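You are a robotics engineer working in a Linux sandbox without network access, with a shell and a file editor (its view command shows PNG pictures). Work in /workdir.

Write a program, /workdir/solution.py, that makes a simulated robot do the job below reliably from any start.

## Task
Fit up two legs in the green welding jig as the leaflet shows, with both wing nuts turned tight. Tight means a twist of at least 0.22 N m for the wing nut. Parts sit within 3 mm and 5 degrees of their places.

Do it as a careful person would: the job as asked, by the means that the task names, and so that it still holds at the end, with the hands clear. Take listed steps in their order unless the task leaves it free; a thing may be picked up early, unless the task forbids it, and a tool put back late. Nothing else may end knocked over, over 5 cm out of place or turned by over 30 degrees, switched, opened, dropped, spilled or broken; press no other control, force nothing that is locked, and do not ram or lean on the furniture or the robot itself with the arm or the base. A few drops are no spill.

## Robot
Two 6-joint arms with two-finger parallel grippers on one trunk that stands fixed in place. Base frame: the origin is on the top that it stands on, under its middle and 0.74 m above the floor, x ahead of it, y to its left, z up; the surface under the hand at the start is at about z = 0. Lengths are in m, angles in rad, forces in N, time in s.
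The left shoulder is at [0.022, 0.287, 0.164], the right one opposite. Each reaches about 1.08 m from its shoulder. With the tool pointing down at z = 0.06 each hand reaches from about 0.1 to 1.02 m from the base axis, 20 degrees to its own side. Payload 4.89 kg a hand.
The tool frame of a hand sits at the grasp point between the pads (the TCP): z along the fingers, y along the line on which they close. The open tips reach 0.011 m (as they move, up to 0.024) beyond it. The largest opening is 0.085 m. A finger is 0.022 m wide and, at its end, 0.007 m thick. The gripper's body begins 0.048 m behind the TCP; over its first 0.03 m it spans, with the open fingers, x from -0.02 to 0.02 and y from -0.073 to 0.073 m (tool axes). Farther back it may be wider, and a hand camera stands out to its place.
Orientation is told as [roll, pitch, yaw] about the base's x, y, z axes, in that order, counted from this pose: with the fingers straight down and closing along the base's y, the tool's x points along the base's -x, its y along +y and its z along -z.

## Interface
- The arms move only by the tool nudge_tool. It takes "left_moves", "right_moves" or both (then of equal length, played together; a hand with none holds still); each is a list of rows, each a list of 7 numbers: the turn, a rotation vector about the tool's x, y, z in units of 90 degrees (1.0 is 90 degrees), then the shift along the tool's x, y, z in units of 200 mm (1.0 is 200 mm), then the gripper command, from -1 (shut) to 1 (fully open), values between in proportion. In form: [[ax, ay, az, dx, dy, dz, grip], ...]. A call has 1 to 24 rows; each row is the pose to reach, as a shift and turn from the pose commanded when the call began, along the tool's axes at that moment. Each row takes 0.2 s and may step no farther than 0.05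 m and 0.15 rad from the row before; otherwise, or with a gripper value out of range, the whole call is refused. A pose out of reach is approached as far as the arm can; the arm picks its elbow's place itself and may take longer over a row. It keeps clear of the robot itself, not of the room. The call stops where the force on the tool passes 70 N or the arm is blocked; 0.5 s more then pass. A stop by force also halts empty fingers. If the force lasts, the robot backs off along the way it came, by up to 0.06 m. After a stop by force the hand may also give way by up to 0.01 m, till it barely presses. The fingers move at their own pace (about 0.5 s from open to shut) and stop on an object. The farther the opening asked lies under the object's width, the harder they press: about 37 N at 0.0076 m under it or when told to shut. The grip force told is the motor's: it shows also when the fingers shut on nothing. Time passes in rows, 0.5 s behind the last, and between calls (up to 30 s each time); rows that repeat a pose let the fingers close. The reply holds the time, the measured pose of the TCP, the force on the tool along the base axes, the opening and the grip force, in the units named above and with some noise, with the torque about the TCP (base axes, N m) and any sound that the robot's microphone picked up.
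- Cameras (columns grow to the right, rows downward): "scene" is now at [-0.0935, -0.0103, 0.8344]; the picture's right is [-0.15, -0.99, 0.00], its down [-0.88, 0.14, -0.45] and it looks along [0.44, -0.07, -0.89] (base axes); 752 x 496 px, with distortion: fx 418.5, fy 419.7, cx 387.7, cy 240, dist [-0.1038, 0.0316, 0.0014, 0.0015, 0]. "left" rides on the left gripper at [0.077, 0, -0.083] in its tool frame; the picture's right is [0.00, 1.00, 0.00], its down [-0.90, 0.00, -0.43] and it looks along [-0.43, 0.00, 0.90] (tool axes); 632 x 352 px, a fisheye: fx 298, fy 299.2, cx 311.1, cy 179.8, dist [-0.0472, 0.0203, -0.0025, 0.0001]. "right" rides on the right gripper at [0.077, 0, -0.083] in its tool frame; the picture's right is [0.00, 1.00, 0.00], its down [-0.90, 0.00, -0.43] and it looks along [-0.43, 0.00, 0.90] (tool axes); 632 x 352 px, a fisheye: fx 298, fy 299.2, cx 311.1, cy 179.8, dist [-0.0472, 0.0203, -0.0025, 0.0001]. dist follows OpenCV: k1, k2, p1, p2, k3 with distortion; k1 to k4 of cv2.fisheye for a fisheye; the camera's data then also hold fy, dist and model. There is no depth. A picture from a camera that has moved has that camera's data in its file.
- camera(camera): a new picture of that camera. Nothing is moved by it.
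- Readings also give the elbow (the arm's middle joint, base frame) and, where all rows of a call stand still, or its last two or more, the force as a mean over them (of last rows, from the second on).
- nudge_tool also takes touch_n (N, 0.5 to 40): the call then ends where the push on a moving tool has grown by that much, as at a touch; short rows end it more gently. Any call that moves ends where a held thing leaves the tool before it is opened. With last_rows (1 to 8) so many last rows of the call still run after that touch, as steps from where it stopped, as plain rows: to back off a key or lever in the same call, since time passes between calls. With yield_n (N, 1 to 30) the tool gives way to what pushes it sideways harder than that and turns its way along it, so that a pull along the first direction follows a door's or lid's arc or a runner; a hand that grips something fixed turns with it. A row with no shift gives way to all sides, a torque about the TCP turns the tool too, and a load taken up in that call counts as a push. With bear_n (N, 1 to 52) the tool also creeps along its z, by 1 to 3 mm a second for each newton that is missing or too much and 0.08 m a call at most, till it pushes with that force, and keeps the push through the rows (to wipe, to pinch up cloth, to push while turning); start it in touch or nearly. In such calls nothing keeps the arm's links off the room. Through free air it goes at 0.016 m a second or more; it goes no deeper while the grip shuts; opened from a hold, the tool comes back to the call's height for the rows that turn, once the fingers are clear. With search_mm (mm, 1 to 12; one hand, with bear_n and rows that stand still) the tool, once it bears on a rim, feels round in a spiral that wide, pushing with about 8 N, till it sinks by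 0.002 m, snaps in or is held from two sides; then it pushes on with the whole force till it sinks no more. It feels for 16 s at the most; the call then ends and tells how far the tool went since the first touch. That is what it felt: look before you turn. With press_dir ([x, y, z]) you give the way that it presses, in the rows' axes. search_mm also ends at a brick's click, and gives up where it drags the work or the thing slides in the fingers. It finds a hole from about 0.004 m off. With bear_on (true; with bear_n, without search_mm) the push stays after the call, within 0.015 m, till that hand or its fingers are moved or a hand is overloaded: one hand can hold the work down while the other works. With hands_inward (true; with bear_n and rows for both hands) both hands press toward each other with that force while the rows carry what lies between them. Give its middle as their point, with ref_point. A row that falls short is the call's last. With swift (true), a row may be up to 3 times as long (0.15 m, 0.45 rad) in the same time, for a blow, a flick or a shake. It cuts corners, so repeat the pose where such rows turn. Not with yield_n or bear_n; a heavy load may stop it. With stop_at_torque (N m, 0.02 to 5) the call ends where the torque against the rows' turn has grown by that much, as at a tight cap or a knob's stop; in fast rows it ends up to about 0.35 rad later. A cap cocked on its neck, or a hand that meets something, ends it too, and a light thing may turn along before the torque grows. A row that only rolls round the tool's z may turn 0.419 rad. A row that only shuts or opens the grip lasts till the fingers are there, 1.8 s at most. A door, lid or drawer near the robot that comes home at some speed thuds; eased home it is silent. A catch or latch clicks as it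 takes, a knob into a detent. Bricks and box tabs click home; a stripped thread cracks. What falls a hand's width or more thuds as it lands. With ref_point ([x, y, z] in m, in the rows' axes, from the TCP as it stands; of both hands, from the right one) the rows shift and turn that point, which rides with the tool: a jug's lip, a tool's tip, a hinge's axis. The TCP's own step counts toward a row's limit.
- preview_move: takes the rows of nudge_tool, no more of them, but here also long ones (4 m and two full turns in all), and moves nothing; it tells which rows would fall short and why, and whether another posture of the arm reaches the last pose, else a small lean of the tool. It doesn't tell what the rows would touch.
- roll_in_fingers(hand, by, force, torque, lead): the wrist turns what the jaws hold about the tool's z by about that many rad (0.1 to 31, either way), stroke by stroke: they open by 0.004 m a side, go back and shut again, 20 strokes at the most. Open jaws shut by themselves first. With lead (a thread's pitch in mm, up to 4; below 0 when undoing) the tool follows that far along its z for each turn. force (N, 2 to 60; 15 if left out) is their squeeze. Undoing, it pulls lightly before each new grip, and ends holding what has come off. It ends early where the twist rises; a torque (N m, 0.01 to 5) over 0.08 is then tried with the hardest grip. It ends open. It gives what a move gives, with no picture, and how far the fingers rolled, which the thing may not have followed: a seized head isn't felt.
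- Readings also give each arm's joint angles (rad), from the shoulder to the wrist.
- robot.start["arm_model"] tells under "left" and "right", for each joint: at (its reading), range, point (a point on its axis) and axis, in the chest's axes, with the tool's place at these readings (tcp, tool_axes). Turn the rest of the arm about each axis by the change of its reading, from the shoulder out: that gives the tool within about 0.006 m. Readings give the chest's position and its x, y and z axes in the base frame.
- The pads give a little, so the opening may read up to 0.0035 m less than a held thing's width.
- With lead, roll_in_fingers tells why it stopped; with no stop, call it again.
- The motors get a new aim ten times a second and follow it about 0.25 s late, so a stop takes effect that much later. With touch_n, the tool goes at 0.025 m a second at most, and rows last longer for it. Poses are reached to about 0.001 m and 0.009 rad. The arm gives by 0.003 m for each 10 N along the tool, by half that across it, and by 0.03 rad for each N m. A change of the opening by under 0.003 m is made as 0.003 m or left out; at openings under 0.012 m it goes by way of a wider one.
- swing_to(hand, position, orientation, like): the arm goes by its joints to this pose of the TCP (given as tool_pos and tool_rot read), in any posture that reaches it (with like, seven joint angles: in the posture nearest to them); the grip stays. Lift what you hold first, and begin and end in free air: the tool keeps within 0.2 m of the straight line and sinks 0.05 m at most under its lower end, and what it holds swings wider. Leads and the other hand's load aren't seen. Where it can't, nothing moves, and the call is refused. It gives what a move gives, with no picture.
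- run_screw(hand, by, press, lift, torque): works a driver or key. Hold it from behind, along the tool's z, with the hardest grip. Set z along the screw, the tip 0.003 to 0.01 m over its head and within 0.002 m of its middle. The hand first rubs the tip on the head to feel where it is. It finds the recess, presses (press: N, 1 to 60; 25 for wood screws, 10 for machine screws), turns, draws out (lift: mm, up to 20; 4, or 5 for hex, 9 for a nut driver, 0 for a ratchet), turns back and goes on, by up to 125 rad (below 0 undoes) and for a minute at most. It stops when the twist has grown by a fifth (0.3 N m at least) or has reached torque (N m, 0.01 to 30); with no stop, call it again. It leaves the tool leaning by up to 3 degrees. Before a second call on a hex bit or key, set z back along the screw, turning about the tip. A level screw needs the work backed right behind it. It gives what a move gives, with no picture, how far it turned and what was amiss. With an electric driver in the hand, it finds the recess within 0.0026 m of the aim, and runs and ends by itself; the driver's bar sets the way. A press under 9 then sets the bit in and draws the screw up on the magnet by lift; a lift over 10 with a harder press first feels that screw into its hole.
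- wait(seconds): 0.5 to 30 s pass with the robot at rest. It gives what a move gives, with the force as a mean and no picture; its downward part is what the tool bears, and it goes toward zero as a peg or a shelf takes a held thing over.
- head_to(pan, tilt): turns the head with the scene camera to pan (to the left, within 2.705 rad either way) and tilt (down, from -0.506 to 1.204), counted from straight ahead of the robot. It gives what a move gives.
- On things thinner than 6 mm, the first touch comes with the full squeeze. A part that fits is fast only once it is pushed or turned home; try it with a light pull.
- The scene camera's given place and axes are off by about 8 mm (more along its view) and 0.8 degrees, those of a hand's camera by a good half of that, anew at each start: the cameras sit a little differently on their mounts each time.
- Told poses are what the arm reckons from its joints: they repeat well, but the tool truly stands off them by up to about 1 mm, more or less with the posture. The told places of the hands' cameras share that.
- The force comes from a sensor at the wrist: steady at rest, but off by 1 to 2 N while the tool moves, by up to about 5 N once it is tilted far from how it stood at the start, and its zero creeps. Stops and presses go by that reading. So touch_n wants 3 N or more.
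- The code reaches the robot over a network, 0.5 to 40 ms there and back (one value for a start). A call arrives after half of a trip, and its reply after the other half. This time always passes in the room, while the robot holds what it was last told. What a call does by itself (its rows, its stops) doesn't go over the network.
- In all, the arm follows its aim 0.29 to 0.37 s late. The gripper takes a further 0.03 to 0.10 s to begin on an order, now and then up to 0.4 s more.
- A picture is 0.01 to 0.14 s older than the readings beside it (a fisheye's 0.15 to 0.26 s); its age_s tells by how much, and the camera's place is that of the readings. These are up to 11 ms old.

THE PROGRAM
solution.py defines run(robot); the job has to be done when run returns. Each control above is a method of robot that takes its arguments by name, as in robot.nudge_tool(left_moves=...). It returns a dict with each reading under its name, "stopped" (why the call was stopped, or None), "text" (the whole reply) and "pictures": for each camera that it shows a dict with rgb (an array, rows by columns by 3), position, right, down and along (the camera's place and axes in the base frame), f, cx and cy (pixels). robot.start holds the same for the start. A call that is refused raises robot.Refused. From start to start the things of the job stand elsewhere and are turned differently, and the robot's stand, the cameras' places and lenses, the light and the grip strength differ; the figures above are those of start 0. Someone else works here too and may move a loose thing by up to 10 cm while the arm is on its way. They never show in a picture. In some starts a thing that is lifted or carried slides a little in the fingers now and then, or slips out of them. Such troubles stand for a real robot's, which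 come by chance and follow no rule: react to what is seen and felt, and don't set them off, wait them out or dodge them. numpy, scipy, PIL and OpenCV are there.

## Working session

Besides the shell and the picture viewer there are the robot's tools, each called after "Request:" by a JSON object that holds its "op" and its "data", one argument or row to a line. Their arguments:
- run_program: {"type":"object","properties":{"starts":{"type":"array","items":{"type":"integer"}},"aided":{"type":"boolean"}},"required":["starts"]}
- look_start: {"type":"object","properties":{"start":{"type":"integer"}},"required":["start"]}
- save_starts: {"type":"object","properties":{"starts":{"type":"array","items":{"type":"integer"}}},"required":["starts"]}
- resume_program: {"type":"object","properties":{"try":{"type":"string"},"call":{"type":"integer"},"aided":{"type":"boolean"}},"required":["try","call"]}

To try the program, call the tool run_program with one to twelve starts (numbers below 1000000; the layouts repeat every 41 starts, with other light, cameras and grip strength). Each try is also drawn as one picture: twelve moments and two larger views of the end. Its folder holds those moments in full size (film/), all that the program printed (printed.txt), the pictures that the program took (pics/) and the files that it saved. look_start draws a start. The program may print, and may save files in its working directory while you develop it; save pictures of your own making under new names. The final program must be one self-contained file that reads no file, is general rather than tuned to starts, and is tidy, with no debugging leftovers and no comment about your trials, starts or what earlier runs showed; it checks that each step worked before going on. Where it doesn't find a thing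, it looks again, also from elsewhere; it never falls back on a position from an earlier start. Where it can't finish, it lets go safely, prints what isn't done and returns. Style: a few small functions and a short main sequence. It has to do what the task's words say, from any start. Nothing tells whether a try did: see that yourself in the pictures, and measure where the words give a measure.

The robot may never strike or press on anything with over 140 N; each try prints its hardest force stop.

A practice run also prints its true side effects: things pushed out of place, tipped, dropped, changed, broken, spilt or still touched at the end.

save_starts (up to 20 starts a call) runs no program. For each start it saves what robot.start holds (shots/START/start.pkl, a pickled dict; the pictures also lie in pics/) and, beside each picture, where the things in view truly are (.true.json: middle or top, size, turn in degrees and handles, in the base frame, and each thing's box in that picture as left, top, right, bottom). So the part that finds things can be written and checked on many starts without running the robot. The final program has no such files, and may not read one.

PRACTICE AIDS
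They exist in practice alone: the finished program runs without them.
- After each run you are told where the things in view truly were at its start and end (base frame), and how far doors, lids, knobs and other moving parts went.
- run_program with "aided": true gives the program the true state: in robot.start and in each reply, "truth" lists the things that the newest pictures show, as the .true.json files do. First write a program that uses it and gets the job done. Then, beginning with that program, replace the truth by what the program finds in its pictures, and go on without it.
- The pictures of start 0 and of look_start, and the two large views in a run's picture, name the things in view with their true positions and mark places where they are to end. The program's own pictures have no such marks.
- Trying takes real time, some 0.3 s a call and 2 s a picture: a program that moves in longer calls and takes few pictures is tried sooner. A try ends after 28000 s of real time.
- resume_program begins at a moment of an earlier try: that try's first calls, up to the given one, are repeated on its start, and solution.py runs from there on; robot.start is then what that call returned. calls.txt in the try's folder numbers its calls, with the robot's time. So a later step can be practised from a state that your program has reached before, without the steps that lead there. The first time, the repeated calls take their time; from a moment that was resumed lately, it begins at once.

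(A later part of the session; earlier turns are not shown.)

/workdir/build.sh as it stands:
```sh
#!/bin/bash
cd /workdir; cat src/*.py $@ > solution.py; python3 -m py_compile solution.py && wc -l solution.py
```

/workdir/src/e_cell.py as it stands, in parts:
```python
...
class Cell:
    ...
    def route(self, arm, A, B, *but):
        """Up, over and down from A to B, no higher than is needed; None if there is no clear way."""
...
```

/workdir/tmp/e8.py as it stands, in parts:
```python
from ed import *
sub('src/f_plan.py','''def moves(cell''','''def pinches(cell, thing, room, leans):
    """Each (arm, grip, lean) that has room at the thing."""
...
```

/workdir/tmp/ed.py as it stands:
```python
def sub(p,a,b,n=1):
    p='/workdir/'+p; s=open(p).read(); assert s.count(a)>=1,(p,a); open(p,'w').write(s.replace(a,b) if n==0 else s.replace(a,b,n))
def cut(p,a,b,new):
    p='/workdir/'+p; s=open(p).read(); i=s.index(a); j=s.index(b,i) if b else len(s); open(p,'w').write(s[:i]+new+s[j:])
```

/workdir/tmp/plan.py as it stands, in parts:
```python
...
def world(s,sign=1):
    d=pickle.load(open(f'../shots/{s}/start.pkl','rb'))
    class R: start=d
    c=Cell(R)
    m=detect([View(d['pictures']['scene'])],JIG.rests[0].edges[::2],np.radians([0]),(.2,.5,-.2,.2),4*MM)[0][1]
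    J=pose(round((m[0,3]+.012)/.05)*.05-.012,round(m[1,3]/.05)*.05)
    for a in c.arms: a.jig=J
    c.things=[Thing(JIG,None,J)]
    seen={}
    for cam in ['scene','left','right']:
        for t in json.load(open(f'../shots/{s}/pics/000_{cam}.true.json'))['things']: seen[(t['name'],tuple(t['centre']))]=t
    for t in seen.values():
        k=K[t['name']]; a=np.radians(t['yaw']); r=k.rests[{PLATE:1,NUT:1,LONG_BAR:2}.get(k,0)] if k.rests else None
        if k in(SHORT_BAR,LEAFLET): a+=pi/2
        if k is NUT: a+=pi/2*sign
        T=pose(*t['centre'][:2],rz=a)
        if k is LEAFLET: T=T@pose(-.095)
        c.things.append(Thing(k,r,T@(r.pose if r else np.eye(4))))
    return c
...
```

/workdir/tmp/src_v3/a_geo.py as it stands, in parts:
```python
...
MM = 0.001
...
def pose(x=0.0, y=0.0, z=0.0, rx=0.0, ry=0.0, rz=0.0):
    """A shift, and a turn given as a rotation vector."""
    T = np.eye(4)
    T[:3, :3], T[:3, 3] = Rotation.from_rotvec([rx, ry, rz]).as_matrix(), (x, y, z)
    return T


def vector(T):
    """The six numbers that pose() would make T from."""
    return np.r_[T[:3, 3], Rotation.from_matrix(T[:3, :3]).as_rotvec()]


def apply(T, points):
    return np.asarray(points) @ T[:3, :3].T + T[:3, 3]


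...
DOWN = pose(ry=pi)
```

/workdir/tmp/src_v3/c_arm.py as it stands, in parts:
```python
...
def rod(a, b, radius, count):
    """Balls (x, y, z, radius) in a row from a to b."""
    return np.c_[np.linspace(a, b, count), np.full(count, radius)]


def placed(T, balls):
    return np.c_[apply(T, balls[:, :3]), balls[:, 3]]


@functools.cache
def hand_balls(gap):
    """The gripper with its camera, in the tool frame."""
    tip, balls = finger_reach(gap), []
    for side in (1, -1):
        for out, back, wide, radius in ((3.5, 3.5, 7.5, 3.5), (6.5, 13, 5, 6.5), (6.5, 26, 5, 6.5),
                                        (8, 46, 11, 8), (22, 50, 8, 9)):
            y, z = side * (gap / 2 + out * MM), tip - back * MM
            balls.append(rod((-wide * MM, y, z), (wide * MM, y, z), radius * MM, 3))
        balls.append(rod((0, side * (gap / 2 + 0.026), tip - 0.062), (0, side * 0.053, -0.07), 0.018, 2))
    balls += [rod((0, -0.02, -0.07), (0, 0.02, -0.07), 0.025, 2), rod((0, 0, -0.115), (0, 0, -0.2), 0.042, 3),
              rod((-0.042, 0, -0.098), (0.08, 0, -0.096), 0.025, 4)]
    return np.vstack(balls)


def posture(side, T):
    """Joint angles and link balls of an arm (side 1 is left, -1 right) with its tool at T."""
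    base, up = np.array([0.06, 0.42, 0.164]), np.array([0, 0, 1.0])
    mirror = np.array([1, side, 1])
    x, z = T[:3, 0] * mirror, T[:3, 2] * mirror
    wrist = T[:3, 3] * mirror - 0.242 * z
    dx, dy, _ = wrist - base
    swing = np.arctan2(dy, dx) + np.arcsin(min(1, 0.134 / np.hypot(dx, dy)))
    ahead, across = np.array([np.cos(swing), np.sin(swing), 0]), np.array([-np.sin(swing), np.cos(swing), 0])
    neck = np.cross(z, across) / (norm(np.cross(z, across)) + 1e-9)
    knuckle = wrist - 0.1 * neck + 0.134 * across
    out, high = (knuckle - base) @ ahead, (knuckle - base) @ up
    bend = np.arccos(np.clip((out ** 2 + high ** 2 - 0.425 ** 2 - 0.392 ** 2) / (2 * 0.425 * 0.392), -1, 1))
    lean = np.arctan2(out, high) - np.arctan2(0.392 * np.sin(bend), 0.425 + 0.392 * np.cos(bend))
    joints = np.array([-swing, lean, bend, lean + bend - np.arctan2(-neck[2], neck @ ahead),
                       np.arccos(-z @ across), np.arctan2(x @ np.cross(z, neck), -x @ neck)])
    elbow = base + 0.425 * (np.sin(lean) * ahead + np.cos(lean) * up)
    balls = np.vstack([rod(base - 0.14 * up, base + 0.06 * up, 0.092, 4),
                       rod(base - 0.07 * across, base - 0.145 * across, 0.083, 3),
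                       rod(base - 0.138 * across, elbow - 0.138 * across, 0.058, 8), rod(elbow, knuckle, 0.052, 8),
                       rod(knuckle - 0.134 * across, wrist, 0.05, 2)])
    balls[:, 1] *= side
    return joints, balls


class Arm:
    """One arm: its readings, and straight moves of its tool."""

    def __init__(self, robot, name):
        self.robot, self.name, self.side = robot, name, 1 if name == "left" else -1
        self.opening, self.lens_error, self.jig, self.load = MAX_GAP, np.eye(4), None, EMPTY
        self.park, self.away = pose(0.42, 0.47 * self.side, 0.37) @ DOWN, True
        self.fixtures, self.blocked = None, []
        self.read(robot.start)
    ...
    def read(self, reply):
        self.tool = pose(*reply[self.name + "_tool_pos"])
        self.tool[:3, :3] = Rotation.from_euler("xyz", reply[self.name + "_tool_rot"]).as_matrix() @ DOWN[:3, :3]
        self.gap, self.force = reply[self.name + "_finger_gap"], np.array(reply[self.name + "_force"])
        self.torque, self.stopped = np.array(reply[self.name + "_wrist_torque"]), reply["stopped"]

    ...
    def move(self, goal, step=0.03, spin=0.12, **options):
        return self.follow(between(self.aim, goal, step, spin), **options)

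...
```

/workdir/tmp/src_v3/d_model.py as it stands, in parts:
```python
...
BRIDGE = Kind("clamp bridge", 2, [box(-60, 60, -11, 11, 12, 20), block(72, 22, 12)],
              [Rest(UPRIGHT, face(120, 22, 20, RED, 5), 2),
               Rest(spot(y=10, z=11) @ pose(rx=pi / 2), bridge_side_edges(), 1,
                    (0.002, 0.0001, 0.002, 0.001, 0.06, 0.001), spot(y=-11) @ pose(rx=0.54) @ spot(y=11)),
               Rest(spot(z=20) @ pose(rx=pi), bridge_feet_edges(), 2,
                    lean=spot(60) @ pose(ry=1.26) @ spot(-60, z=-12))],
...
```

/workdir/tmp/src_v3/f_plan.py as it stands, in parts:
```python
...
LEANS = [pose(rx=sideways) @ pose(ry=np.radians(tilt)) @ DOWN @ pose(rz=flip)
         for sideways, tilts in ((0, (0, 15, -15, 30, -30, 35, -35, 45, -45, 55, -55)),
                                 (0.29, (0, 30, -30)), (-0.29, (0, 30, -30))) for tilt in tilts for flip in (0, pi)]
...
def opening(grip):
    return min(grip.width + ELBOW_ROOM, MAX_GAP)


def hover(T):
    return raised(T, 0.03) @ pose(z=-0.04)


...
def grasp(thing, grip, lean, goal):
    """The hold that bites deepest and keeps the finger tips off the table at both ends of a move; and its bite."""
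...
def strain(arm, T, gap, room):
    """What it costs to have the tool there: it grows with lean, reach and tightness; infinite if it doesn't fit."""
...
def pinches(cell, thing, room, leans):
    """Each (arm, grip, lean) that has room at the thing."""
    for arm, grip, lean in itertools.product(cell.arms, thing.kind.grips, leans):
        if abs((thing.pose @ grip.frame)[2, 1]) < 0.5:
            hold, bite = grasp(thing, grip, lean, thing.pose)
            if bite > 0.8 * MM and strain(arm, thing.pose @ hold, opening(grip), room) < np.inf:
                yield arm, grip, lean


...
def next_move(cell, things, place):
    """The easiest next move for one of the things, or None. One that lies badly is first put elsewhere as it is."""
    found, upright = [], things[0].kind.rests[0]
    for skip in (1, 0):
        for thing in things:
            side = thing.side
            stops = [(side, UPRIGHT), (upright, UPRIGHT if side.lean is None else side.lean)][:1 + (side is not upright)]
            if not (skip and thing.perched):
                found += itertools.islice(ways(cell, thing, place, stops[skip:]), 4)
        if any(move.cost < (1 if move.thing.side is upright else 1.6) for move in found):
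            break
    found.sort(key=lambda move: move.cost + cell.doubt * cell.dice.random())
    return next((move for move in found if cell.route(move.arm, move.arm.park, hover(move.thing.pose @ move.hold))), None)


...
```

```bash
cd /workdir/tmp; sed -i "s/m=detect(\[View(d\['pictures'\]\['scene'\])\],JIG.rests\[0\].edges\[::2\],np.radians(\[0\]),(.2,.5,-.2,.2),4\*MM)/m=Overhead([View(d['pictures']['scene'])],(.2,.5,-.2,.2),4*MM).detect(JIG.rests[0].edges[::2],np.radians([0]))/" plan.py; head -20 lg.py; python3 srch.py 21_6:8; python3 -m cProfile -s cumtime plan.py n 19 | head -45; cd ..; sed -i 's/DROP=0;/DROP=0.8;/' dev/hook.py; ./build.sh dev/base.py dev/hook.py
```

```text
import sys,pickle,glob,numpy as np,cv2
src=''.join(open(f).read() for f in sorted(glob.glob('/workdir/src/*.py')))
def dbg(*a): pass
def HOOK(*a): pass
exec(compile(src,'sol','exec'))
from vis import tile,save
np.set_printoptions(precision=4,suppress=True,linewidth=170)
class Log:
    def __init__(s,run):
        s.shots,s.arms,s.searches=pickle.load(open(f'/workdir/runs/{run}/log.pkl','rb'))
    def view(s,i):
        sh=s.shots[i]; f=hand_balls(sh['gap'])
        return View(sh['pic'],s.arms[sh['arm']][0],placed(sh['tool'],f[f[:,2]>-0.075]))
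    def at(s,n): return max(i for i,sh in enumerate(s.shots) if sh['n']<=n)
def crop(v,p,half=50,k=4,marks=None):
    c=v.pixels(apply(inv(v.pose),p)); x,y=np.round(c).astype(int)
    im=cv2.copyMakeBorder(v.lens['rgb'],400,400,400,400,cv2.BORDER_CONSTANT)[y+400-half:y+400+half,x+400-half:x+400+half]
    im=cv2.resize(im,None,fx=k,fy=k,interpolation=cv2.INTER_CUBIC)
    if marks is not None:
        for q in v.pixels(apply(inv(v.pose),marks)):
21_6:8 long bar 3 0.58/70mm/t90/c0.00 0.56/68mm/t90/c0.00 0.51/41mm/t0/c0.11 0.51/72mm/t90/c0.00 2
21_6:8 long bar 228 0.72/2mm/t116/c0.00 0.69/12mm/t116/c0.00 0.62/18mm/t111/c0.00 0.60/70mm/t130/c0.00 13
19 l l <lg0 15 c0.4>l <lg0 15 c0.4>l <lg0 30 c0.6>l <lg0 30 c0.7>l l FAIL[array([ 0.29, -0.44])] <rg1 55 c1.2>r <rg1 55 c1.3>r r r 74
         85681690 function calls (85664653 primitive calls) in 74.377 seconds

   Ordered by: cumulative time

   ncalls  tottime  percall  cumtime  percall filename:lineno(function)
    534/1    0.006    0.000   74.389   74.389 {built-in method builtins.exec}
        1    0.001    0.001   74.389   74.389 plan.py:1(<module>)
       12    0.002    0.000   73.759    6.147 plan.py:23(play)
       18    0.001    0.000   71.851    3.992 sol:843(next_move)
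  254/150    0.008    0.000   71.226    0.475 sol:825(ways)
       90    0.306    0.003   70.574    0.784 sol:787(moves)
   121752    2.456    0.000   64.875    0.001 sol:573(clearance)
    68484    0.338    0.000   63.799    0.001 sol:769(strain)
   123514    6.862    0.000   43.212    0.000 sol:269(posture)
   617707    1.091    0.000   19.020    0.000 sol:245(rod)
   372369    4.484    0.000   14.710    0.000 numeric.py:1556(cross)
   121423    4.775    0.000    9.630    0.000 sol:568(gap)
   618181    5.520    0.000    9.359    0.000 function_base.py:26(linspace)
  1117112    2.502    0.000    9.283    0.000 numeric.py:1482(moveaxis)
   728111    6.221    0.000    8.704    0.000 _index_tricks_impl.py:344(__getitem__)
  2234292    3.643    0.000    5.747    0.000 numeric.py:1420(normalize_axis_tuple)
   242846    1.617    0.000    5.306    0.000 sol:556(ball_gap)
   301214    1.297    0.000    5.095    0.000 _linalg.py:2623(norm)
  1459819    4.950    0.000    4.950    0.000 {method 'reduce' of 'numpy.ufunc' objects}
  365/290    0.000    0.000    4.521    0.016 {built-in method builtins.next}
    43888    1.410    0.000    4.056    0.000 sol:755(grasp)
     2189    0.003    0.000    3.477    0.002 {built-in method builtins.all}
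   242846    0.584    0.000    3.118    0.000 distance.py:2793(cdist)
     1176    0.023    0.000    3.003    0.003 sol:778(pinches)
   298706    2.175    0.000    2.920    0.000 sol:25(pose)
      326    0.001    0.000    2.255    0.007 sol:804(can_turn)
   242846    2.252    0.000    2.252    0.000 {built-in method scipy.spatial._distance_pybind.cdist_euclidean}
     4984    0.012    0.000    2.249    0.000 sol:806(<genexpr>)
   443864    0.963    0.000    2.214    0.000 shape_base.py:220(vstack)
       70    0.001    0.000    2.118    0.030 sol:606(route)
   106796    0.174    0.000    1.946    0.000 sol:250(placed)
  8701475    1.369    0.000    1.679    0.000 {built-in method builtins.isinstance}
   849863    0.378    0.000    1.520    0.000 {method 'any' of 'numpy.ndarray' objects}
       72    0.003    0.000    1.282    0.018 __init__.py:1(<module>)
   661595    0.746    0.000    1.227    0.000 numeric.py:324(full)
   618181    0.568    0.000    1.214    0.000 numeric.py:1964(isscalar)
      560    0.001    0.000    1.211    0.002 sol:608(clear)
     2731    0.003    0.000    1.210    0.000 sol:609(<genexpr>)
   230288    0.277    0.000    1.147    0.000 fromnumeric.py:2241(clip)
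1231 solution.py
```

```bash
cd /workdir/tmp; grep -h "MOVE clamp\|DRAG\|FOUND clamp.*True\|FOUND wing.*True" ../runs/023_start19/dev.txt | head -12; cat > e.py <<'EOF'
from ed import *
cut('src/c_arm.py','def posture(side, T):','class Arm:','''@functools.cache
def link_balls():
    """An arm's links. Each ball's middle is a mix of six vectors that posture() works out."""
    base, up, across, elbow, knuckle, wrist = np.eye(6)
    return np.vstack([rod(base - 0.14 * up, base + 0.06 * up, 0.092, 4),
                      rod(base - 0.07 * across, base - 0.145 * across, 0.083, 3),
                      rod(base - 0.138 * across, elbow - 0.138 * across, 0.058, 8), rod(elbow, knuckle, 0.052, 8),
                      rod(knuckle - 0.134 * across, wrist, 0.05, 2)])


def posture(side, T):
    """Joint angles and link balls of an arm (side 1 is left, -1 right) with its tool at T."""
    base, up, mirror = np.array([0.06, 0.42, 0.164]), np.array([0, 0, 1.0]), np.array([1, side, 1])
    x, y, z, tcp = T[:3].T * mirror
    wrist = tcp - 0.242 * z
    dx, dy, _ = wrist - base
    turn = np.arctan2(dy, dx) + np.arcsin(min(1, 0.134 / np.hypot(dx, dy)))
    ahead, across = np.array([np.cos(turn), np.sin(turn), 0]), np.array([-np.sin(turn), np.cos(turn), 0])
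    nod = np.arctan2(-z @ ahead, -z @ up)
    neck = np.cos(nod) * ahead - np.sin(nod) * up
    knuckle = wrist - 0.1 * neck + 0.134 * across
    out, high = (knuckle - base) @ ahead, (knuckle - base) @ up
    bend = np.arccos(min(1, max(-1, (out ** 2 + high ** 2 - 0.425 ** 2 - 0.392 ** 2) / (2 * 0.425 * 0.392))))
    lean = np.arctan2(out, high) - np.arctan2(0.392 * np.sin(bend), 0.425 + 0.392 * np.cos(bend))
    joints = [-turn, lean, bend, lean + bend - nod, np.arccos(-z @ across), np.arctan2(-side * y @ neck, -x @ neck)]
    elbow = base + 0.425 * (np.sin(lean) * ahead + np.cos(lean) * up)
    middles = link_balls()[:, :6] @ [base, up, across, elbow, knuckle, wrist] * mirror
    return np.array(joints), np.hstack([middles, link_balls()[:, 6:]])


''')
sub('src/c_arm.py','    return np.c_[apply(T, balls[:, :3]), balls[:, 3]]','    return np.hstack([apply(T, balls[:, :3]), balls[:, 3:]])')
EOF
python3 e.py; cat > t.py <<'EOF'
from lg import *
import time
g={}; exec(''.join(open(f).read() for f in sorted(glob.glob('src_v3/*.py'))),g)
r=np.random.default_rng(0); w=0
for i in range(2000):
    T=pose(*r.uniform((0.1,-.5,0),(.6,.5,.4)))@pose(*[0,0,0],*r.uniform(-.7,.7,2))@DOWN@pose(rz=r.uniform(-3,3)); s=r.choice((1,-1))
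    a,b=posture(s,T),g['posture'](s,T); w=max(w,abs(a[0]-b[0]).max(),abs(a[1]-b[1]).max())
print(w)
for f in posture,g['posture']:
    t=time.time(); [f(1,T) for _ in range(2000)]; print(time.time()-t)
EOF
python3 t.py; time python3 plan.py n 19
```

```text
FOUND clamp bridge 0 0.94 [ 0.2224 -0.0271  0.02  ] True
FOUND clamp bridge 0 0.9 [ 0.291  -0.4427  0.02  ] True
FOUND clamp bridge 1 0.37 [ 0.2957 -0.4737  0.022 ] True
FOUND clamp bridge 2 0.37 [ 0.2896 -0.4715  0.0142] True
FOUND clamp bridge 1 0.32 [ 0.226  -0.0594  0.022 ] True
FOUND clamp bridge 1 0.25 [0.232  0.0051 0.022 ] True
FOUND clamp bridge 1 0.24 [ 0.2992 -0.411   0.022 ] True
FOUND clamp bridge 2 0.23 [ 0.2191 -0.0552  0.0142] True
FOUND clamp bridge 2 0.08 [ 0.2867 -0.5188  0.0142] True
FOUND clamp bridge 0 -0.13 [ 0.414  -0.3063  0.02  ] True
FOUND clamp bridge 0 -0.19 [ 0.4468 -0.2901  0.02  ] True
FOUND wing nut 1 0.94 [ 0.1802 -0.1551  0.01  ] True
5.041992379162252e-09
0.08002161979675293
0.3183596134185791
19 l l <lg0 15 c0.4>l <lg0 15 c0.4>l <lg0 30 c0.6>l <lg0 30 c0.7>l l FAIL[array([ 0.29, -0.44])] <rg1 55 c1.2>r <rg1 55 c1.3>r r r 24
real	0m24.765s
user	0m24.929s
sys	0m0.036s
```

```bash
cd /workdir/tmp; grep -h "MOVE clamp\|DRAG" ../runs/023_start19/dev.txt;  grep -h "FOUND.* 0\.[789].*True\|FOUND.* 1\.0.*True" ../runs/023_start19/dev.txt | head -16; cat > t.py <<'EOF'
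from plan import *
c=world(19)
for t in c.things: print(t.kind.name,vector(t.pose).round(3))
t=[t for t in c.things if t.kind is BRIDGE and t.pose[1,3]<-.4][0]
room=c.room(t)
for arm,grip,lean in pinches(c,t,room,LEANS):
    hold,b=grasp(t,grip,lean,t.pose); print(arm.name,BRIDGE.grips.index(grip),lean[:3,2].round(2),round(strain(arm,t.pose@hold,opening(grip),room),2),bool(c.route(arm,arm.park,hover(t.pose@hold))))
EOF
python3 t.py | head -50
```

```text
MOVE clamp bridge left 0 0.22 [ 0.2224 -0.0271  0.    ] None [-0.  0. -1.]
DRAG left [ 0.291  -0.4427  0.02  ] [0.03 0.  ] [-0.3076 -0.3076 -0.9004]
DRAG left [ 0.3187 -0.443   0.02  ] [0.03 0.  ] [-0.3076 -0.3076 -0.9004]
MOVE clamp bridge right 0 0.09 [ 0.3492 -0.4431  0.    ] None [ 0. -0. -1.]
FOUND post block 0 0.77 [ 0.4289 -0.2961  0.028 ] True
FOUND fixing plate 1 0.93 [0.3828 0.298  0.021 ] True
FOUND fixing plate 1 0.87 [0.3671 0.2091 0.021 ] True
FOUND long bar 2 0.83 [ 0.4445 -0.3213  0.125 ] True
FOUND long bar 2 0.82 [ 0.4125 -0.2706  0.125 ] True
FOUND clamp bridge 0 0.94 [ 0.2224 -0.0271  0.02  ] True
FOUND clamp bridge 0 0.9 [ 0.291  -0.4427  0.02  ] True
FOUND short bar 0 0.96 [0.1701 0.1962 0.016 ] True
FOUND short bar 0 0.96 [0.2446 0.346  0.016 ] True
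FOUND short bar 0 0.95 [0.2726 0.2396 0.016 ] True
FOUND short bar 0 0.93 [0.1714 0.2783 0.016 ] True
FOUND wing nut 1 0.94 [ 0.1802 -0.1551  0.01  ] True
FOUND wing nut 1 0.93 [ 0.283  -0.2714  0.01  ] True
FOUND short bar 0 0.95 [0.2706 0.241  0.016 ] True
FOUND short bar 0 0.93 [0.1711 0.2772 0.016 ] True
FOUND clamp bridge 0 0.9 [ 0.3187 -0.443   0.02  ] True
jig [0.338 0.    0.    0.    0.    0.   ]
fixing plate [ 0.382  0.297  0.018 -0.    -0.    -1.745]
short bar [ 0.17   0.278  0.     0.     0.    -0.541]
short bar [0.244 0.346 0.    0.    0.    0.087]
long bar [ 0.413 -0.271  0.005  0.     0.    -0.995]
clamp bridge [ 0.291 -0.443  0.     0.     0.     1.518]
fixing plate [ 0.366  0.209  0.018 -0.    -0.    -1.745]
short bar [ 0.272  0.239  0.     0.     0.    -0.07 ]
short bar [ 0.17   0.196  0.     0.     0.    -0.227]
long bar [ 0.445 -0.321  0.005  0.     0.    -0.995]
clamp bridge [ 0.222 -0.027  0.     0.     0.     1.484]
wing nut [ 0.276 -0.278  0.008 -0.56   1.497  0.56 ]
wing nut [ 0.177 -0.164  0.008 -0.935  1.361  0.935]
post block [ 0.429 -0.296  0.     0.     0.    -0.995]
leaflet [ 0.463  0.094  0.     0.     0.    -0.035]
plate stand [ 0.374  0.253  0.    -0.    -0.    -1.745]
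left 0 [ 0.  0. -1.] 0.66 False
left 0 [ 0.  0. -1.] 0.66 False
left 0 [-0.26  0.   -0.97] 1.83 True
left 0 [-0.26  0.   -0.97] 1.83 True
left 0 [-0.57  0.   -0.82] 1.77 True
left 0 [-0.57  0.   -0.82] 1.77 True
left 0 [-0.71  0.   -0.71] 0.92 True
left 0 [-0.71  0.   -0.71] 1.43 True
left 0 [-0.5   0.25 -0.83] 0.67 True
left 0 [-0.5   0.25 -0.83] 0.67 True
left 1 [ 0.  0. -1.] 0.6 False
left 1 [ 0.  0. -1.] 0.6 False
left 1 [-0.26  0.   -0.97] 1.51 True
left 1 [-0.26  0.   -0.97] 1.51 True
left 1 [-0.5   0.   -0.87] 1.26 True
left 1 [-0.5   0.   -0.87] 1.26 True
left 1 [-0.57  0.   -0.82] 0.96 True
left 1 [-0.57  0.   -0.82] 0.96 True
left 1 [-0.71  0.   -0.71] 0.78 True
left 1 [-0.5   0.25 -0.83] 0.63 True
left 1 [-0.5   0.25 -0.83] 0.63 True
left 2 [-0.26  0.   -0.97] 1.8 True
left 2 [-0.26  0.   -0.97] 1.8 True
left 2 [-0.71  0.   -0.71] 1.32 True
left 2 [-0.71  0.   -0.71] 1.32 True
left 2 [-0.5   0.25 -0.83] 0.71 True
left 2 [-0.5   0.25 -0.83] 0.71 True
left 3 [ 0.  0. -1.] 0.61 False
left 3 [ 0.  0. -1.] 0.61 False
left 3 [-0.26  0.   -0.97] 1.09 True
left 3 [-0.26  0.   -0.97] 1.09 True
left 3 [-0.5   0.   -0.87] 0.78 True
left 3 [-0.5   0.   -0.87] 0.78 True
left 3 [-0.57  0.   -0.82] 0.7 True
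```

```bash
cd /workdir/tmp; cat > e.py <<'EOF'
from ed import *
sub('src/f_plan.py','''    """Each (arm, grip, lean) that has room at the thing."""''','''    """Each (arm, grip, lean) that has room at the thing and a way there."""''')
sub('src/f_plan.py','''            if bite > 0.8 * MM and strain(arm, thing.pose @ hold, opening(grip), room) < np.inf:
                yield arm, grip, lean''','''            T = thing.pose @ hold
            if bite > 0.8 * MM and strain(arm, T, opening(grip), room) < np.inf and cell.route(arm, arm.park, hover(T)):
                yield arm, grip, lean''')
sub('src/f_plan.py','''    found.sort(key=lambda move: move.cost + cell.doubt * cell.dice.random())
    return next((move for move in found if cell.route(move.arm, move.arm.park, hover(move.thing.pose @ move.hold))), None)
''','''    return min(found, key=lambda move: move.cost + cell.doubt * cell.dice.random(), default=None)
''')
EOF
python3 e.py; (python3 plan.py n $(seq 0 20) > p1.txt 2>&1 &  python3 plan.py n $(seq 21 40) > p2.txt 2>&1; wait); cat p1.txt p2.txt
```

```text
Still running in the background as job /tmp/bash_jobs.1000/4cd0ad112419 (pid 904).
```

```bash
cat /tmp/bash_jobs.1000/4cd0ad112419/stdout
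```

```text
0 l l l l <lg0 30 c0.7>l <lg1 35 c0.9>l <rg0 15 c0.6>r <rg2 30 c1.0>r <rg1 0 c1.6><rg1 55 c1.2>r <rg2 15 c2.6><rg1 55 c1.2>r r r 46
1 l l <lg0 15 c0.5>l <lg3 0 c0.7>l <lg2 35 c1.1>l - <rg0 15 c0.4>r <rg1 15 c0.5>r <rg1 55 c1.2>r <rg2 30 c1.8><rg1 55 c1.0>r r r 33
2 l l <lg0 15 c0.5>l <lg0 15 c0.5>l <lg0 15 c0.6>l <lg1 30 c0.9>l r <rg4 15 c1.8>r <rg1 55 c1.2>r <rg1 15 c1.3><rg1 55 c1.0>r r r 48
3 l r l l l <lg3 35 c1.1>l l <rg3 45 c1.2>r <rg1 0 c1.4><rg1 55 c1.0>r <rg1 0 c1.5><rg1 55 c1.0>r r r 35
4 l l l <lg0 15 c0.4>l <lg1 15 c0.6>l <lg0 30 c0.7>l r <rg0 15 c0.5>r <rg1 55 c1.0>r - r r 24
5 l l r <lg0 15 c0.4>l <rg0 15 c0.5>r <lg3 15 c0.8>l <rg0 15 c0.4>r <rg4 55 c2.0>r <rg1 30 c1.7><rg1 55 c1.0>r <rg2 30 c1.8><rg1 55 c0.9>r r r 54
6 l l r <lg0 15 c0.6>l <lg1 30 c0.9>l <lg1 45 c1.3>l l r <rg1 0 c1.3><rg1 55 c1.1>r <rg1 0 c1.5><rg1 55 c1.0>r r r 46
7 l l <lg0 15 c0.4>l <lg1 30 c0.6>l <lg3 30 c0.9>l <lg1 55 c1.8>l l <rg0 15 c0.4>r <rg1 15 c1.5><rg1 55 c1.0>r <rg2 35 c2.6><rg1 55 c1.0>r r r 38
8 l l l l r <lg0 15 c0.5>l l <rg0 30 c0.6>r <rg1 55 c1.1>r <rg1 0 c1.2><rg1 55 c1.0>r r r 23
9 l r r l l <lg0 15 c0.6>l l <rg0 15 c0.4>r <rg1 15 c1.6><rg1 55 c1.0>r - r r 19
10 l l l l l <lg3 35 c1.2>l <rg0 15 c0.7>r <rg3 35 c1.2>r <rg1 55 c1.2>r <rg1 15 c1.6><rg1 55 c1.1>r r r 20
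11 l l <lg0 15 c0.5>l <lg0 15 c0.5>l <lg0 15 c0.5>l <lg1 55 c1.7>l l r <rg1 15 c1.4><rg1 55 c1.1>r <rg1 0 c1.4><rg1 55 c1.0>r r r 57
12 l l l <lg1 35 c1.0>l <lg1 15 c1.0>l <lg1 35 c1.2>l l r <rg1 15 c1.6><rg1 55 c1.2>r <rg1 15 c2.5><rg1 55 c1.1>r l r 40
13 l l l <lg0 15 c0.5>l <lg3 15 c0.8>l <lg3 35 c1.2>l l l <rg1 30 c1.7><rg1 55 c1.1>r <rg2 30 c2.0><rg1 55 c1.0>r r r 32
14 l r l l <lg1 15 c0.6>l <lg1 30 c0.9>l r r <rg1 55 c1.1>r <rg1 55 c1.1>r r r 11
15 l l l l r <lg0 15 c0.5>l l <rg1 30 c0.7>r <rg1 55 c1.6>r <rg1 0 c1.3><rg1 55 c1.0>r r r 22
16 l l <lg0 15 c0.3>l <lg0 30 c0.6>l <lg1 15 c0.8>l <lg3 35 c1.1>l r <rg0 30 c0.7>r <rg1 55 c1.1>r <rg1 35 c1.8><rg1 55 c1.0>r r r 39
17 l l l l <lg1 15 c0.6>l <lg1 35 c1.1>l l l <rg1 55 c1.0>r <rg1 35 c1.8><rg1 55 c1.0>r r r 19
18 l l l l <lg1 15 c0.5>l <lg3 30 c1.0>l r r <rg2 15 c1.6><rg1 55 c1.0>r <rg2 45 c2.4><rg1 55 c1.0>r r r 32
19 l l <lg0 15 c0.4>l <lg0 15 c0.4>l <lg0 30 c0.6>l <lg0 30 c0.7>l l <rg0 30 c0.5>r <rg1 55 c1.2>r <rg1 55 c1.3>r r r 43
20 l l <lg0 15 c0.4>l <lg0 15 c0.4>l <lg0 15 c0.4>l <lg1 35 c0.9>l l <rg0 17 c1.6>r <rg1 0 c1.5><rg1 55 c1.2>r <lg2 15 c2.1><lg1 55 c1.1>l r r 66
21 l l l l <lg0 15 c0.4>l <lg1 30 c1.0>l <lg1 15 c0.8>l - <rg1 55 c1.3>r <rg1 0 c1.3><rg1 55 c1.0>r r r 26
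22 l l l l r <lg1 15 c0.6>l r <rg0 15 c0.7>r <rg1 55 c1.1>r <rg1 0 c1.4><rg1 55 c1.0>r r r 18
23 l l l l <lg0 15 c0.5>l <lg1 35 c1.0>l r <rg0 15 c0.5>r <rg1 15 c1.4><rg1 55 c1.0>r <rg2 15 c1.6><rg1 55 c1.0>r r r 45
24 l l l l <lg3 30 c0.9>l <lg1 45 c1.1>l r <rg0 35 c0.8>r <rg1 0 c1.3><rg1 55 c1.0>r <rg1 45 c2.0><rg1 55 c1.0>r r r 36
25 l l l l <lg0 15 c0.4>l <lg3 30 c1.0>l r <rg0 30 c0.6>r <rg2 15 c1.8><rg1 55 c1.1>r <rg2 0 c1.8><rg1 55 c1.0>r r r 36
26 l l l <lg0 15 c0.5>l <lg3 15 c0.8>l <lg1 35 c1.0>l r r <rg2 15 c1.7><rg1 55 c1.1>r <rg1 15 c1.7><rg1 55 c1.1>r r r 56
27 l r l <lg0 30 c0.7>l <lg1 30 c0.8>l <lg1 30 c1.1>l <rg0 30 c0.7>r <rg2 45 c1.3>r <rg1 0 c1.2><rg1 55 c1.0>r <rg1 30 c1.5><rg1 55 c0.9>r r r 50
28 l l l <lg0 15 c0.4>l <lg1 30 c0.8>l <lg3 35 c1.1>l r <rg1 30 c0.9>r <rg1 55 c1.1>r <rg1 15 c1.4><rg1 55 c1.0>r r r 30
29 l l l l <lg0 15 c0.4>l <lg1 30 c0.8>l r r <rg1 0 c1.7><rg1 55 c1.2>r <rg1 30 c1.9><rg1 55 c1.0>r r r 27
30 l l l <lg3 15 c0.7>l <lg1 15 c0.6>l <lg3 30 c1.0>l r r <rg1 55 c1.1>r <rg1 15 c1.5><rg1 55 c1.0>r r r 29
31 l l <lg0 15 c0.6>l <lg0 15 c0.6>l <lg1 30 c0.9>l <lg1 30 c1.0>l r <rg0 15 c0.4>r <rg1 0 c1.5><rg1 55 c1.1>r <rg1 15 c1.5><rg1 55 c1.1>r r r 60
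32 l r r r r <lg0 30 c0.7>l r r <rg1 55 c1.1>r <rg1 45 c1.6>r r r 15
33 l l l l <lg1 15 c0.5>l <lg0 30 c0.7>l r <rg2 45 c1.2>r <rg1 55 c1.2>r <rg1 0 c1.3><rg1 55 c1.0>r r r 24
34 l l l <lg0 15 c0.3>l <lg2 0 c0.8>l <lg1 30 c0.9>l <rg0 15 c0.3>r <rg1 15 c0.6>r <rg1 45 c1.6>r <rg1 0 c1.3><rg1 55 c1.0>r r <rg0 15 c0.3>r 46
35 l l l l r <lg1 15 c0.6>l r r <rg1 0 c1.6><rg1 55 c1.2>r <rg2 0 c1.9><rg1 55 c1.1>r r r 29
36 l l l l l <lg1 15 c0.6>l r <rg1 0 c0.4>r <rg1 15 c1.3><rg1 55 c1.0>r <rg2 0 c2.0><rg1 55 c1.0>r r r 31
37 l l <lg0 15 c0.4>l <lg1 15 c0.4>l <lg3 30 c0.9>l <lg1 45 c1.8>l r <rg1 30 c0.7>r <rg1 0 c1.5><rg1 55 c1.0>r FAIL[array([ 0.17, -0.35])] r r 34
38 l l l <lg0 15 c0.5>l <lg3 30 c0.9>l r l <rg4 45 c1.3>r <rg1 0 c1.3><rg1 55 c1.1>r <rg1 0 c1.4><rg1 55 c1.0>r r r 43
39 l l l <lg0 15 c0.5>l <lg1 30 c0.9>l <lg1 35 c1.0>l l <rg1 30 c0.8>r <rg1 15 c1.5><rg1 55 c1.1>r <rg1 30 c1.6><rg1 55 c1.0>r r r 44
40 l l l l <lg0 15 c0.4>l <lg1 15 c0.7>l r r <rg1 15 c1.4><rg1 55 c1.0>r <rg1 30 c1.6><rg1 55 c1.0>r r r 47
```

```bash
cd /workdir; sed -i 's/DROP=0.8;/DROP=0;/' dev/hook.py; ./build.sh dev/base.py dev/hook.py
```

```text
1236 solution.py
```

Request:
{"op": "run_program", "data": {
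  "starts": [37,28,29,30,31,32],
  "aided": true
}}

```text
start 37: the program ran to its end; ended at 1040 s after 511 calls; force stops 0; side effects: none; picture: runs/024_start37/film.png
truly, at the start (base frame, m): fixing plate middle [0.294, 0.246, 0.02], turned -99.0 degrees; short bar middle [0.233, 0.363, 0.008], turned -94.0 degrees; short bar middle [0.176, 0.277, 0.008], turned -64.0 degrees; long bar middle [0.302, -0.317, 0.065], turned -120.0 degrees; clamp bridge middle [0.039, -0.23, 0.01], turned 54.0 degrees; fixing plate middle [0.28, 0.157, 0.02], turned -99.0 degrees; short bar middle [0.074, 0.187, 0.008], turned -120.0 degrees; short bar middle [0.09, 0.1, 0.008], turned -124.0 degrees; long bar middle [0.272, -0.369, 0.065], turned -120.0 degrees; clamp bridge middle [0.368, -0.092, 0.01], turned 139.0 degrees; wing nut middle [0.171, -0.357, 0.009], turned -166.0 degrees; wing nut middle [0.094, -0.133, 0.009], turned 13.0 degrees; leaflet middle [0.548, -0.115, 0.133], turned -86.0 degrees; post block middle [0.287, -0.343, 0.014], turned -120.0 degrees; plate stand middle [0.287, 0.202, 0.012], turned -99.0 degrees
truly, at the end (base frame, m): fixing plate middle [0.244, 0.027, 0.026], turned 180.0 degrees; short bar middle [0.28, 0.039, 0.032], turned -180.0 degrees; short bar middle [0.231, -0.09, 0.032], turned 90.0 degrees; long bar middle [0.302, -0.317, 0.065], turned -120.0 degrees; clamp bridge middle [0.242, -0.128, 0.038], turned 135.0 degrees; fixing plate middle [0.243, -0.128, 0.026], turned 180.0 degrees; short bar middle [0.231, -0.01, 0.032], turned -90.0 degrees; short bar middle [0.28, -0.139, 0.032], turned 0.0 degrees; long bar middle [0.272, -0.369, 0.065], turned -120.0 degrees; clamp bridge middle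 [0.242, 0.028, 0.038], turned 45.0 degrees; wing nut middle [0.173, -0.364, 0.008], turned -167.0 degrees; wing nut middle [0.243, 0.027, 0.06], turned 157.0 degrees; post block middle [0.287, -0.343, 0.014], turned -120.0 degrees; leaflet middle [0.548, -0.115, 0.133], turned -86.0 degrees
gave up
fitted 9 t 1040.0 calls 511 MB 412 cpu 141

start 28: the program ran to its end; ended at 1443 s after 694 calls; force stops 0; side effects: none; picture: runs/024_start28/film.png
truly, at the start (base frame, m): fixing plate middle [0.353, 0.305, 0.02], turned -88.0 degrees; short bar middle [0.17, 0.32, 0.008], turned -53.0 degrees; short bar middle [0.146, 0.232, 0.008], turned -110.0 degrees; long bar middle [0.434, -0.305, 0.065], turned -73.0 degrees; clamp bridge middle [0.244, -0.497, 0.01], turned -101.0 degrees; fixing plate middle [0.357, 0.215, 0.02], turned -88.0 degrees; short bar middle [0.24, 0.222, 0.008], turned -78.0 degrees; short bar middle [0.161, 0.136, 0.008], turned -98.0 degrees; long bar middle [0.452, -0.362, 0.065], turned -73.0 degrees; clamp bridge middle [0.351, -0.353, 0.01], turned 84.0 degrees; wing nut middle [0.075, -0.164, 0.009], turned 148.0 degrees; wing nut middle [0.414, -0.494, 0.009], turned 159.0 degrees; leaflet middle [0.544, 0.012, 0.133], turned -93.0 degrees; plate stand middle [0.355, 0.26, 0.012], turned -88.0 degrees; post block middle [0.443, -0.334, 0.014], turned -73.0 degrees
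truly, at the end (base frame, m): fixing plate middle [0.342, 0.027, 0.026], turned -90.0 degrees; short bar middle [0.379, -0.139, 0.032], turned 0.0 degrees; short bar middle [0.33, -0.09, 0.032], turned -90.0 degrees; long bar middle [0.38, -0.01, 0.084], turned 180.0 degrees; clamp bridge middle [0.342, -0.127, 0.038], turned -45.0 degrees; fixing plate middle [0.343, -0.127, 0.026], turned 90.0 degrees; short bar middle [0.38, 0.04, 0.032], turned 0.0 degrees; short bar middle [0.33, -0.011, 0.032], turned -90.0 degrees; long bar middle [0.38, -0.09, 0.084], turned 0.0 degrees; clamp bridge middle [0.343, 0.027, 0.038], turned 45.0 degrees; wing nut middle [0.343, -0.127, 0.06], turned 100.0 degrees; wing nut middle [0.343, 0.027, 0.06], turned 98.0 degrees; post block middle [0.443, -0.334, 0.014], turned -73.0 degrees; plate stand middle [0.355, 0.26, 0.012], turned -88.0 degrees
fitted 12 t 1442.8 calls 694 MB 412 cpu 133

start 29: the program ran to its end; ended at 1197 s after 566 calls; force stops 0; side effects: none; picture: runs/024_start29/film.png
truly, at the start (base frame, m): fixing plate middle [0.45, 0.248, 0.02], turned -83.0 degrees; short bar middle [0.133, 0.303, 0.008], turned -124.0 degrees; short bar middle [0.34, 0.313, 0.008], turned -124.0 degrees; long bar middle [0.373, -0.28, 0.065], turned -96.0 degrees; clamp bridge middle [0.534, -0.307, 0.01], turned 108.0 degrees; fixing plate middle [0.461, 0.159, 0.02], turned -83.0 degrees; short bar middle [0.178, 0.214, 0.008], turned -86.0 degrees; short bar middle [0.199, 0.087, 0.008], turned -112.0 degrees; long bar middle [0.367, -0.34, 0.065], turned -96.0 degrees; clamp bridge middle [0.162, -0.024, 0.01], turned 27.0 degrees; wing nut middle [0.257, -0.423, 0.009], turned -48.0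 degrees; wing nut middle [0.46, -0.113, 0.009], turned -142.0 degrees; leaflet middle [0.642, -0.008, 0.133], turned -90.0 degrees; post block middle [0.37, -0.31, 0.014], turned -96.0 degrees; plate stand middle [0.455, 0.203, 0.012], turned -83.0 degrees
truly, at the end (base frame, m): fixing plate middle [0.344, 0.027, 0.026], turned -90.0 degrees; short bar middle [0.38, -0.139, 0.032], turned 0.0 degrees; short bar middle [0.331, -0.01, 0.032], turned 90.0 degrees; long bar middle [0.38, -0.09, 0.084], turned -90.0 degrees; clamp bridge middle [0.343, 0.027, 0.038], turned 45.0 degrees; fixing plate middle [0.343, -0.127, 0.026], turned 0.0 degrees; short bar middle [0.331, -0.09, 0.032], turned 90.0 degrees; short bar middle [0.38, 0.039, 0.032], turned 0.0 degrees; long bar middle [0.38, -0.01, 0.084], turned 90.0 degrees; clamp bridge middle [0.343, -0.127, 0.038], turned 135.0 degrees; wing nut middle [0.343, -0.127, 0.06], turned 153.0 degrees; wing nut middle [0.343, 0.027, 0.06], turned 65.0 degrees; post block middle [0.37, -0.31, 0.014], turned -96.0 degrees
fitted 12 t 1196.8 calls 566 MB 410 cpu 81

start 30: the program ran to its end; ended at 1362 s after 652 calls; force stops 1, the hardest at 70 N; side effects: pressed on wally+ with the arm or base; picture: runs/024_start30/film.png
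truly, at the start (base frame, m): fixing plate middle [0.456, 0.264, 0.02], turned -122.0 degrees; short bar middle [0.134, 0.284, 0.008], turned -69.0 degrees; short bar middle [0.233, 0.271, 0.008], turned -82.0 degrees; long bar middle [0.338, -0.342, 0.065], turned -117.0 degrees; clamp bridge middle [0.494, -0.255, 0.01], turned 109.0 degrees; fixing plate middle [0.408, 0.188, 0.02], turned -122.0 degrees; short bar middle [0.224, 0.229, 0.008], turned -82.0 degrees; short bar middle [0.14, 0.075, 0.008], turned -94.0 degrees; long bar middle [0.311, -0.396, 0.065], turned -117.0 degrees; clamp bridge middle [0.293, -0.237, 0.01], turned -26.0 degrees; wing nut middle [0.139, -0.086, 0.009], turned -107.0 degrees; wing nut middle [0.48, -0.442, 0.009], turned -174.0 degrees; leaflet middle [0.656, -0.105, 0.133], turned -91.0 degrees; plate stand middle [0.432, 0.226, 0.012], turned -122.0 degrees; post block middle [0.325, -0.369, 0.014], turned -117.0 degrees
truly, at the end (base frame, m): fixing plate middle [0.343, -0.127, 0.026], turned -90.0 degrees; short bar middle [0.38, -0.139, 0.032], turned 0.0 degrees; short bar middle [0.33, -0.091, 0.032], turned 90.0 degrees; long bar middle [0.38, -0.01, 0.084], turned 90.0 degrees; clamp bridge middle [0.343, 0.026, 0.038], turned 45.0 degrees; fixing plate middle [0.343, 0.027, 0.026], turned -90.0 degrees; short bar middle [0.38, 0.04, 0.032], turned 0.0 degrees; short bar middle [0.33, -0.01, 0.032], turned -90.0 degrees; long bar middle [0.55, -0.479, 0.008], turned 0.0 degrees; clamp bridge middle [0.342, -0.128, 0.038], turned 135.0 degrees; wing nut middle [0.343, -0.127, 0.06], turned -117.0 degrees; wing nut middle [0.343, 0.027, 0.06], turned 7.0 degrees; post block middle [0.324, -0.369, 0.014],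 turned -117.0 degrees; leaflet middle [0.656, -0.105, 0.133], turned -91.0 degrees; plate stand middle [0.432, 0.226, 0.012], turned -122.0 degrees
gave up
fitted 11 t 1361.5 calls 652 MB 410 cpu 129

start 31: the program ran to its end; ended at 1061 s after 526 calls; force stops 0; side effects: none; picture: runs/024_start31/film.png
truly, at the start (base frame, m): fixing plate middle [0.376, 0.393, 0.02], turned -97.0 degrees; short bar middle [0.194, 0.406, 0.008], turned -116.0 degrees; short bar middle [0.219, 0.347, 0.008], turned -78.0 degrees; long bar middle [0.485, -0.164, 0.065], turned -83.0 degrees; clamp bridge middle [0.1, -0.173, 0.01], turned 78.0 degrees; fixing plate middle [0.365, 0.304, 0.02], turned -97.0 degrees; short bar middle [0.165, 0.214, 0.008], turned -100.0 degrees; short bar middle [0.243, 0.286, 0.008], turned -99.0 degrees; long bar middle [0.493, -0.224, 0.065], turned -83.0 degrees; clamp bridge middle [0.385, -0.296, 0.01], turned 74.0 degrees; wing nut middle [0.411, -0.117, 0.009], turned -161.0 degrees; wing nut middle [0.581, -0.218, 0.009], turned 115.0 degrees; post block middle [0.489, -0.194, 0.014], turned -83.0 degrees; leaflet middle [0.552, 0.166, 0.133], turned -85.0 degrees; plate stand middle [0.371, 0.349, 0.012], turned -97.0 degrees
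truly, at the end (base frame, m): fixing plate middle [0.343, 0.126, 0.026], turned -89.0 degrees; short bar middle [0.331, 0.01, 0.032], turned 57.0 degrees; short bar middle [0.38, -0.039, 0.032], turned -180.0 degrees; long bar middle [0.485, -0.164, 0.065], turned -83.0 degrees; clamp bridge middle [0.342, -0.028, 0.038], turned 135.0 degrees; fixing plate middle [0.343, -0.028, 0.026], turned -91.0 degrees; short bar middle [0.331, 0.09, 0.032], turned -90.0 degrees; short bar middle [0.38, 0.139, 0.032], turned 0.0 degrees; long bar middle [0.493, -0.224, 0.065], turned -83.0 degrees; clamp bridge middle [0.343, 0.126, 0.038], turned 45.0 degrees; wing nut middle [0.411, -0.117, 0.009], turned -161.0 degrees; wing nut middle [0.581, -0.218, 0.009], turned 115.0 degrees; post block middle [0.489, -0.194, 0.014], turned -83.0 degrees; plate stand middle [0.372, 0.347, 0.012], turned -98.0 degrees; leaflet middle [0.552, 0.166, 0.133], turned -85.0 degrees
gave up
fitted 8 t 1060.8 calls 526 MB 412 cpu 135

start 32: the program ran to its end; ended at 1432 s after 662 calls; force stops 0; side effects: none; picture: runs/024_start32/film.png
truly, at the start (base frame, m): fixing plate middle [0.369, 0.202, 0.02], turned -90.0 degrees; short bar middle [0.169, 0.18, 0.008], turned -60.0 degrees; short bar middle [0.286, 0.261, 0.008], turned -126.0 degrees; long bar middle [0.352, -0.33, 0.065], turned -113.0 degrees; clamp bridge middle [0.476, -0.036, 0.01], turned -54.0 degrees; fixing plate middle [0.369, 0.112, 0.02], turned -90.0 degrees; short bar middle [0.16, 0.064, 0.008], turned -119.0 degrees; short bar middle [0.27, 0.084, 0.008], turned -61.0 degrees; long bar middle [0.328, -0.385, 0.065], turned -113.0 degrees; clamp bridge middle [0.484, -0.2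, 0.01], turned -132.0 degrees; wing nut middle [0.405, -0.465, 0.009], turned -154.0 degrees; wing nut middle [0.188, -0.302, 0.009], turned -53.0 degrees; leaflet middle [0.658, -0.081, 0.133], turned -88.0 degrees; post block middle [0.34, -0.357, 0.014], turned -113.0 degrees; plate stand middle [0.369, 0.157, 0.012], turned -90.0 degrees
truly, at the end (base frame, m): fixing plate middle [0.343, -0.023, 0.026], turned 0.0 degrees; short bar middle [0.38, -0.19, 0.032], turned -180.0 degrees; short bar middle [0.38, -0.011, 0.032], turned -180.0 degrees; long bar middle [0.38, -0.14, 0.084], turned 0.0 degrees; clamp bridge middle [0.343, -0.177, 0.038], turned -45.0 degrees; fixing plate middle [0.343, -0.178, 0.026], turned 0.0 degrees; short bar middle [0.331, -0.06, 0.032], turned 90.0 degrees; short bar middle [0.33, -0.141, 0.032], turned 90.0 degrees; long bar middle [0.38, -0.06, 0.084], turned -180.0 degrees; clamp bridge middle [0.344, -0.024, 0.038], turned -135.0 degrees; wing nut middle [0.343, -0.023, 0.06], turned 5.0 degrees; wing nut middle [0.343, -0.177, 0.06], turned 4.0 degrees; post block middle [0.34, -0.357, 0.014], turned -113.0 degrees
fitted 12 t 1431.6 calls 662 MB 412 cpu 109
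```

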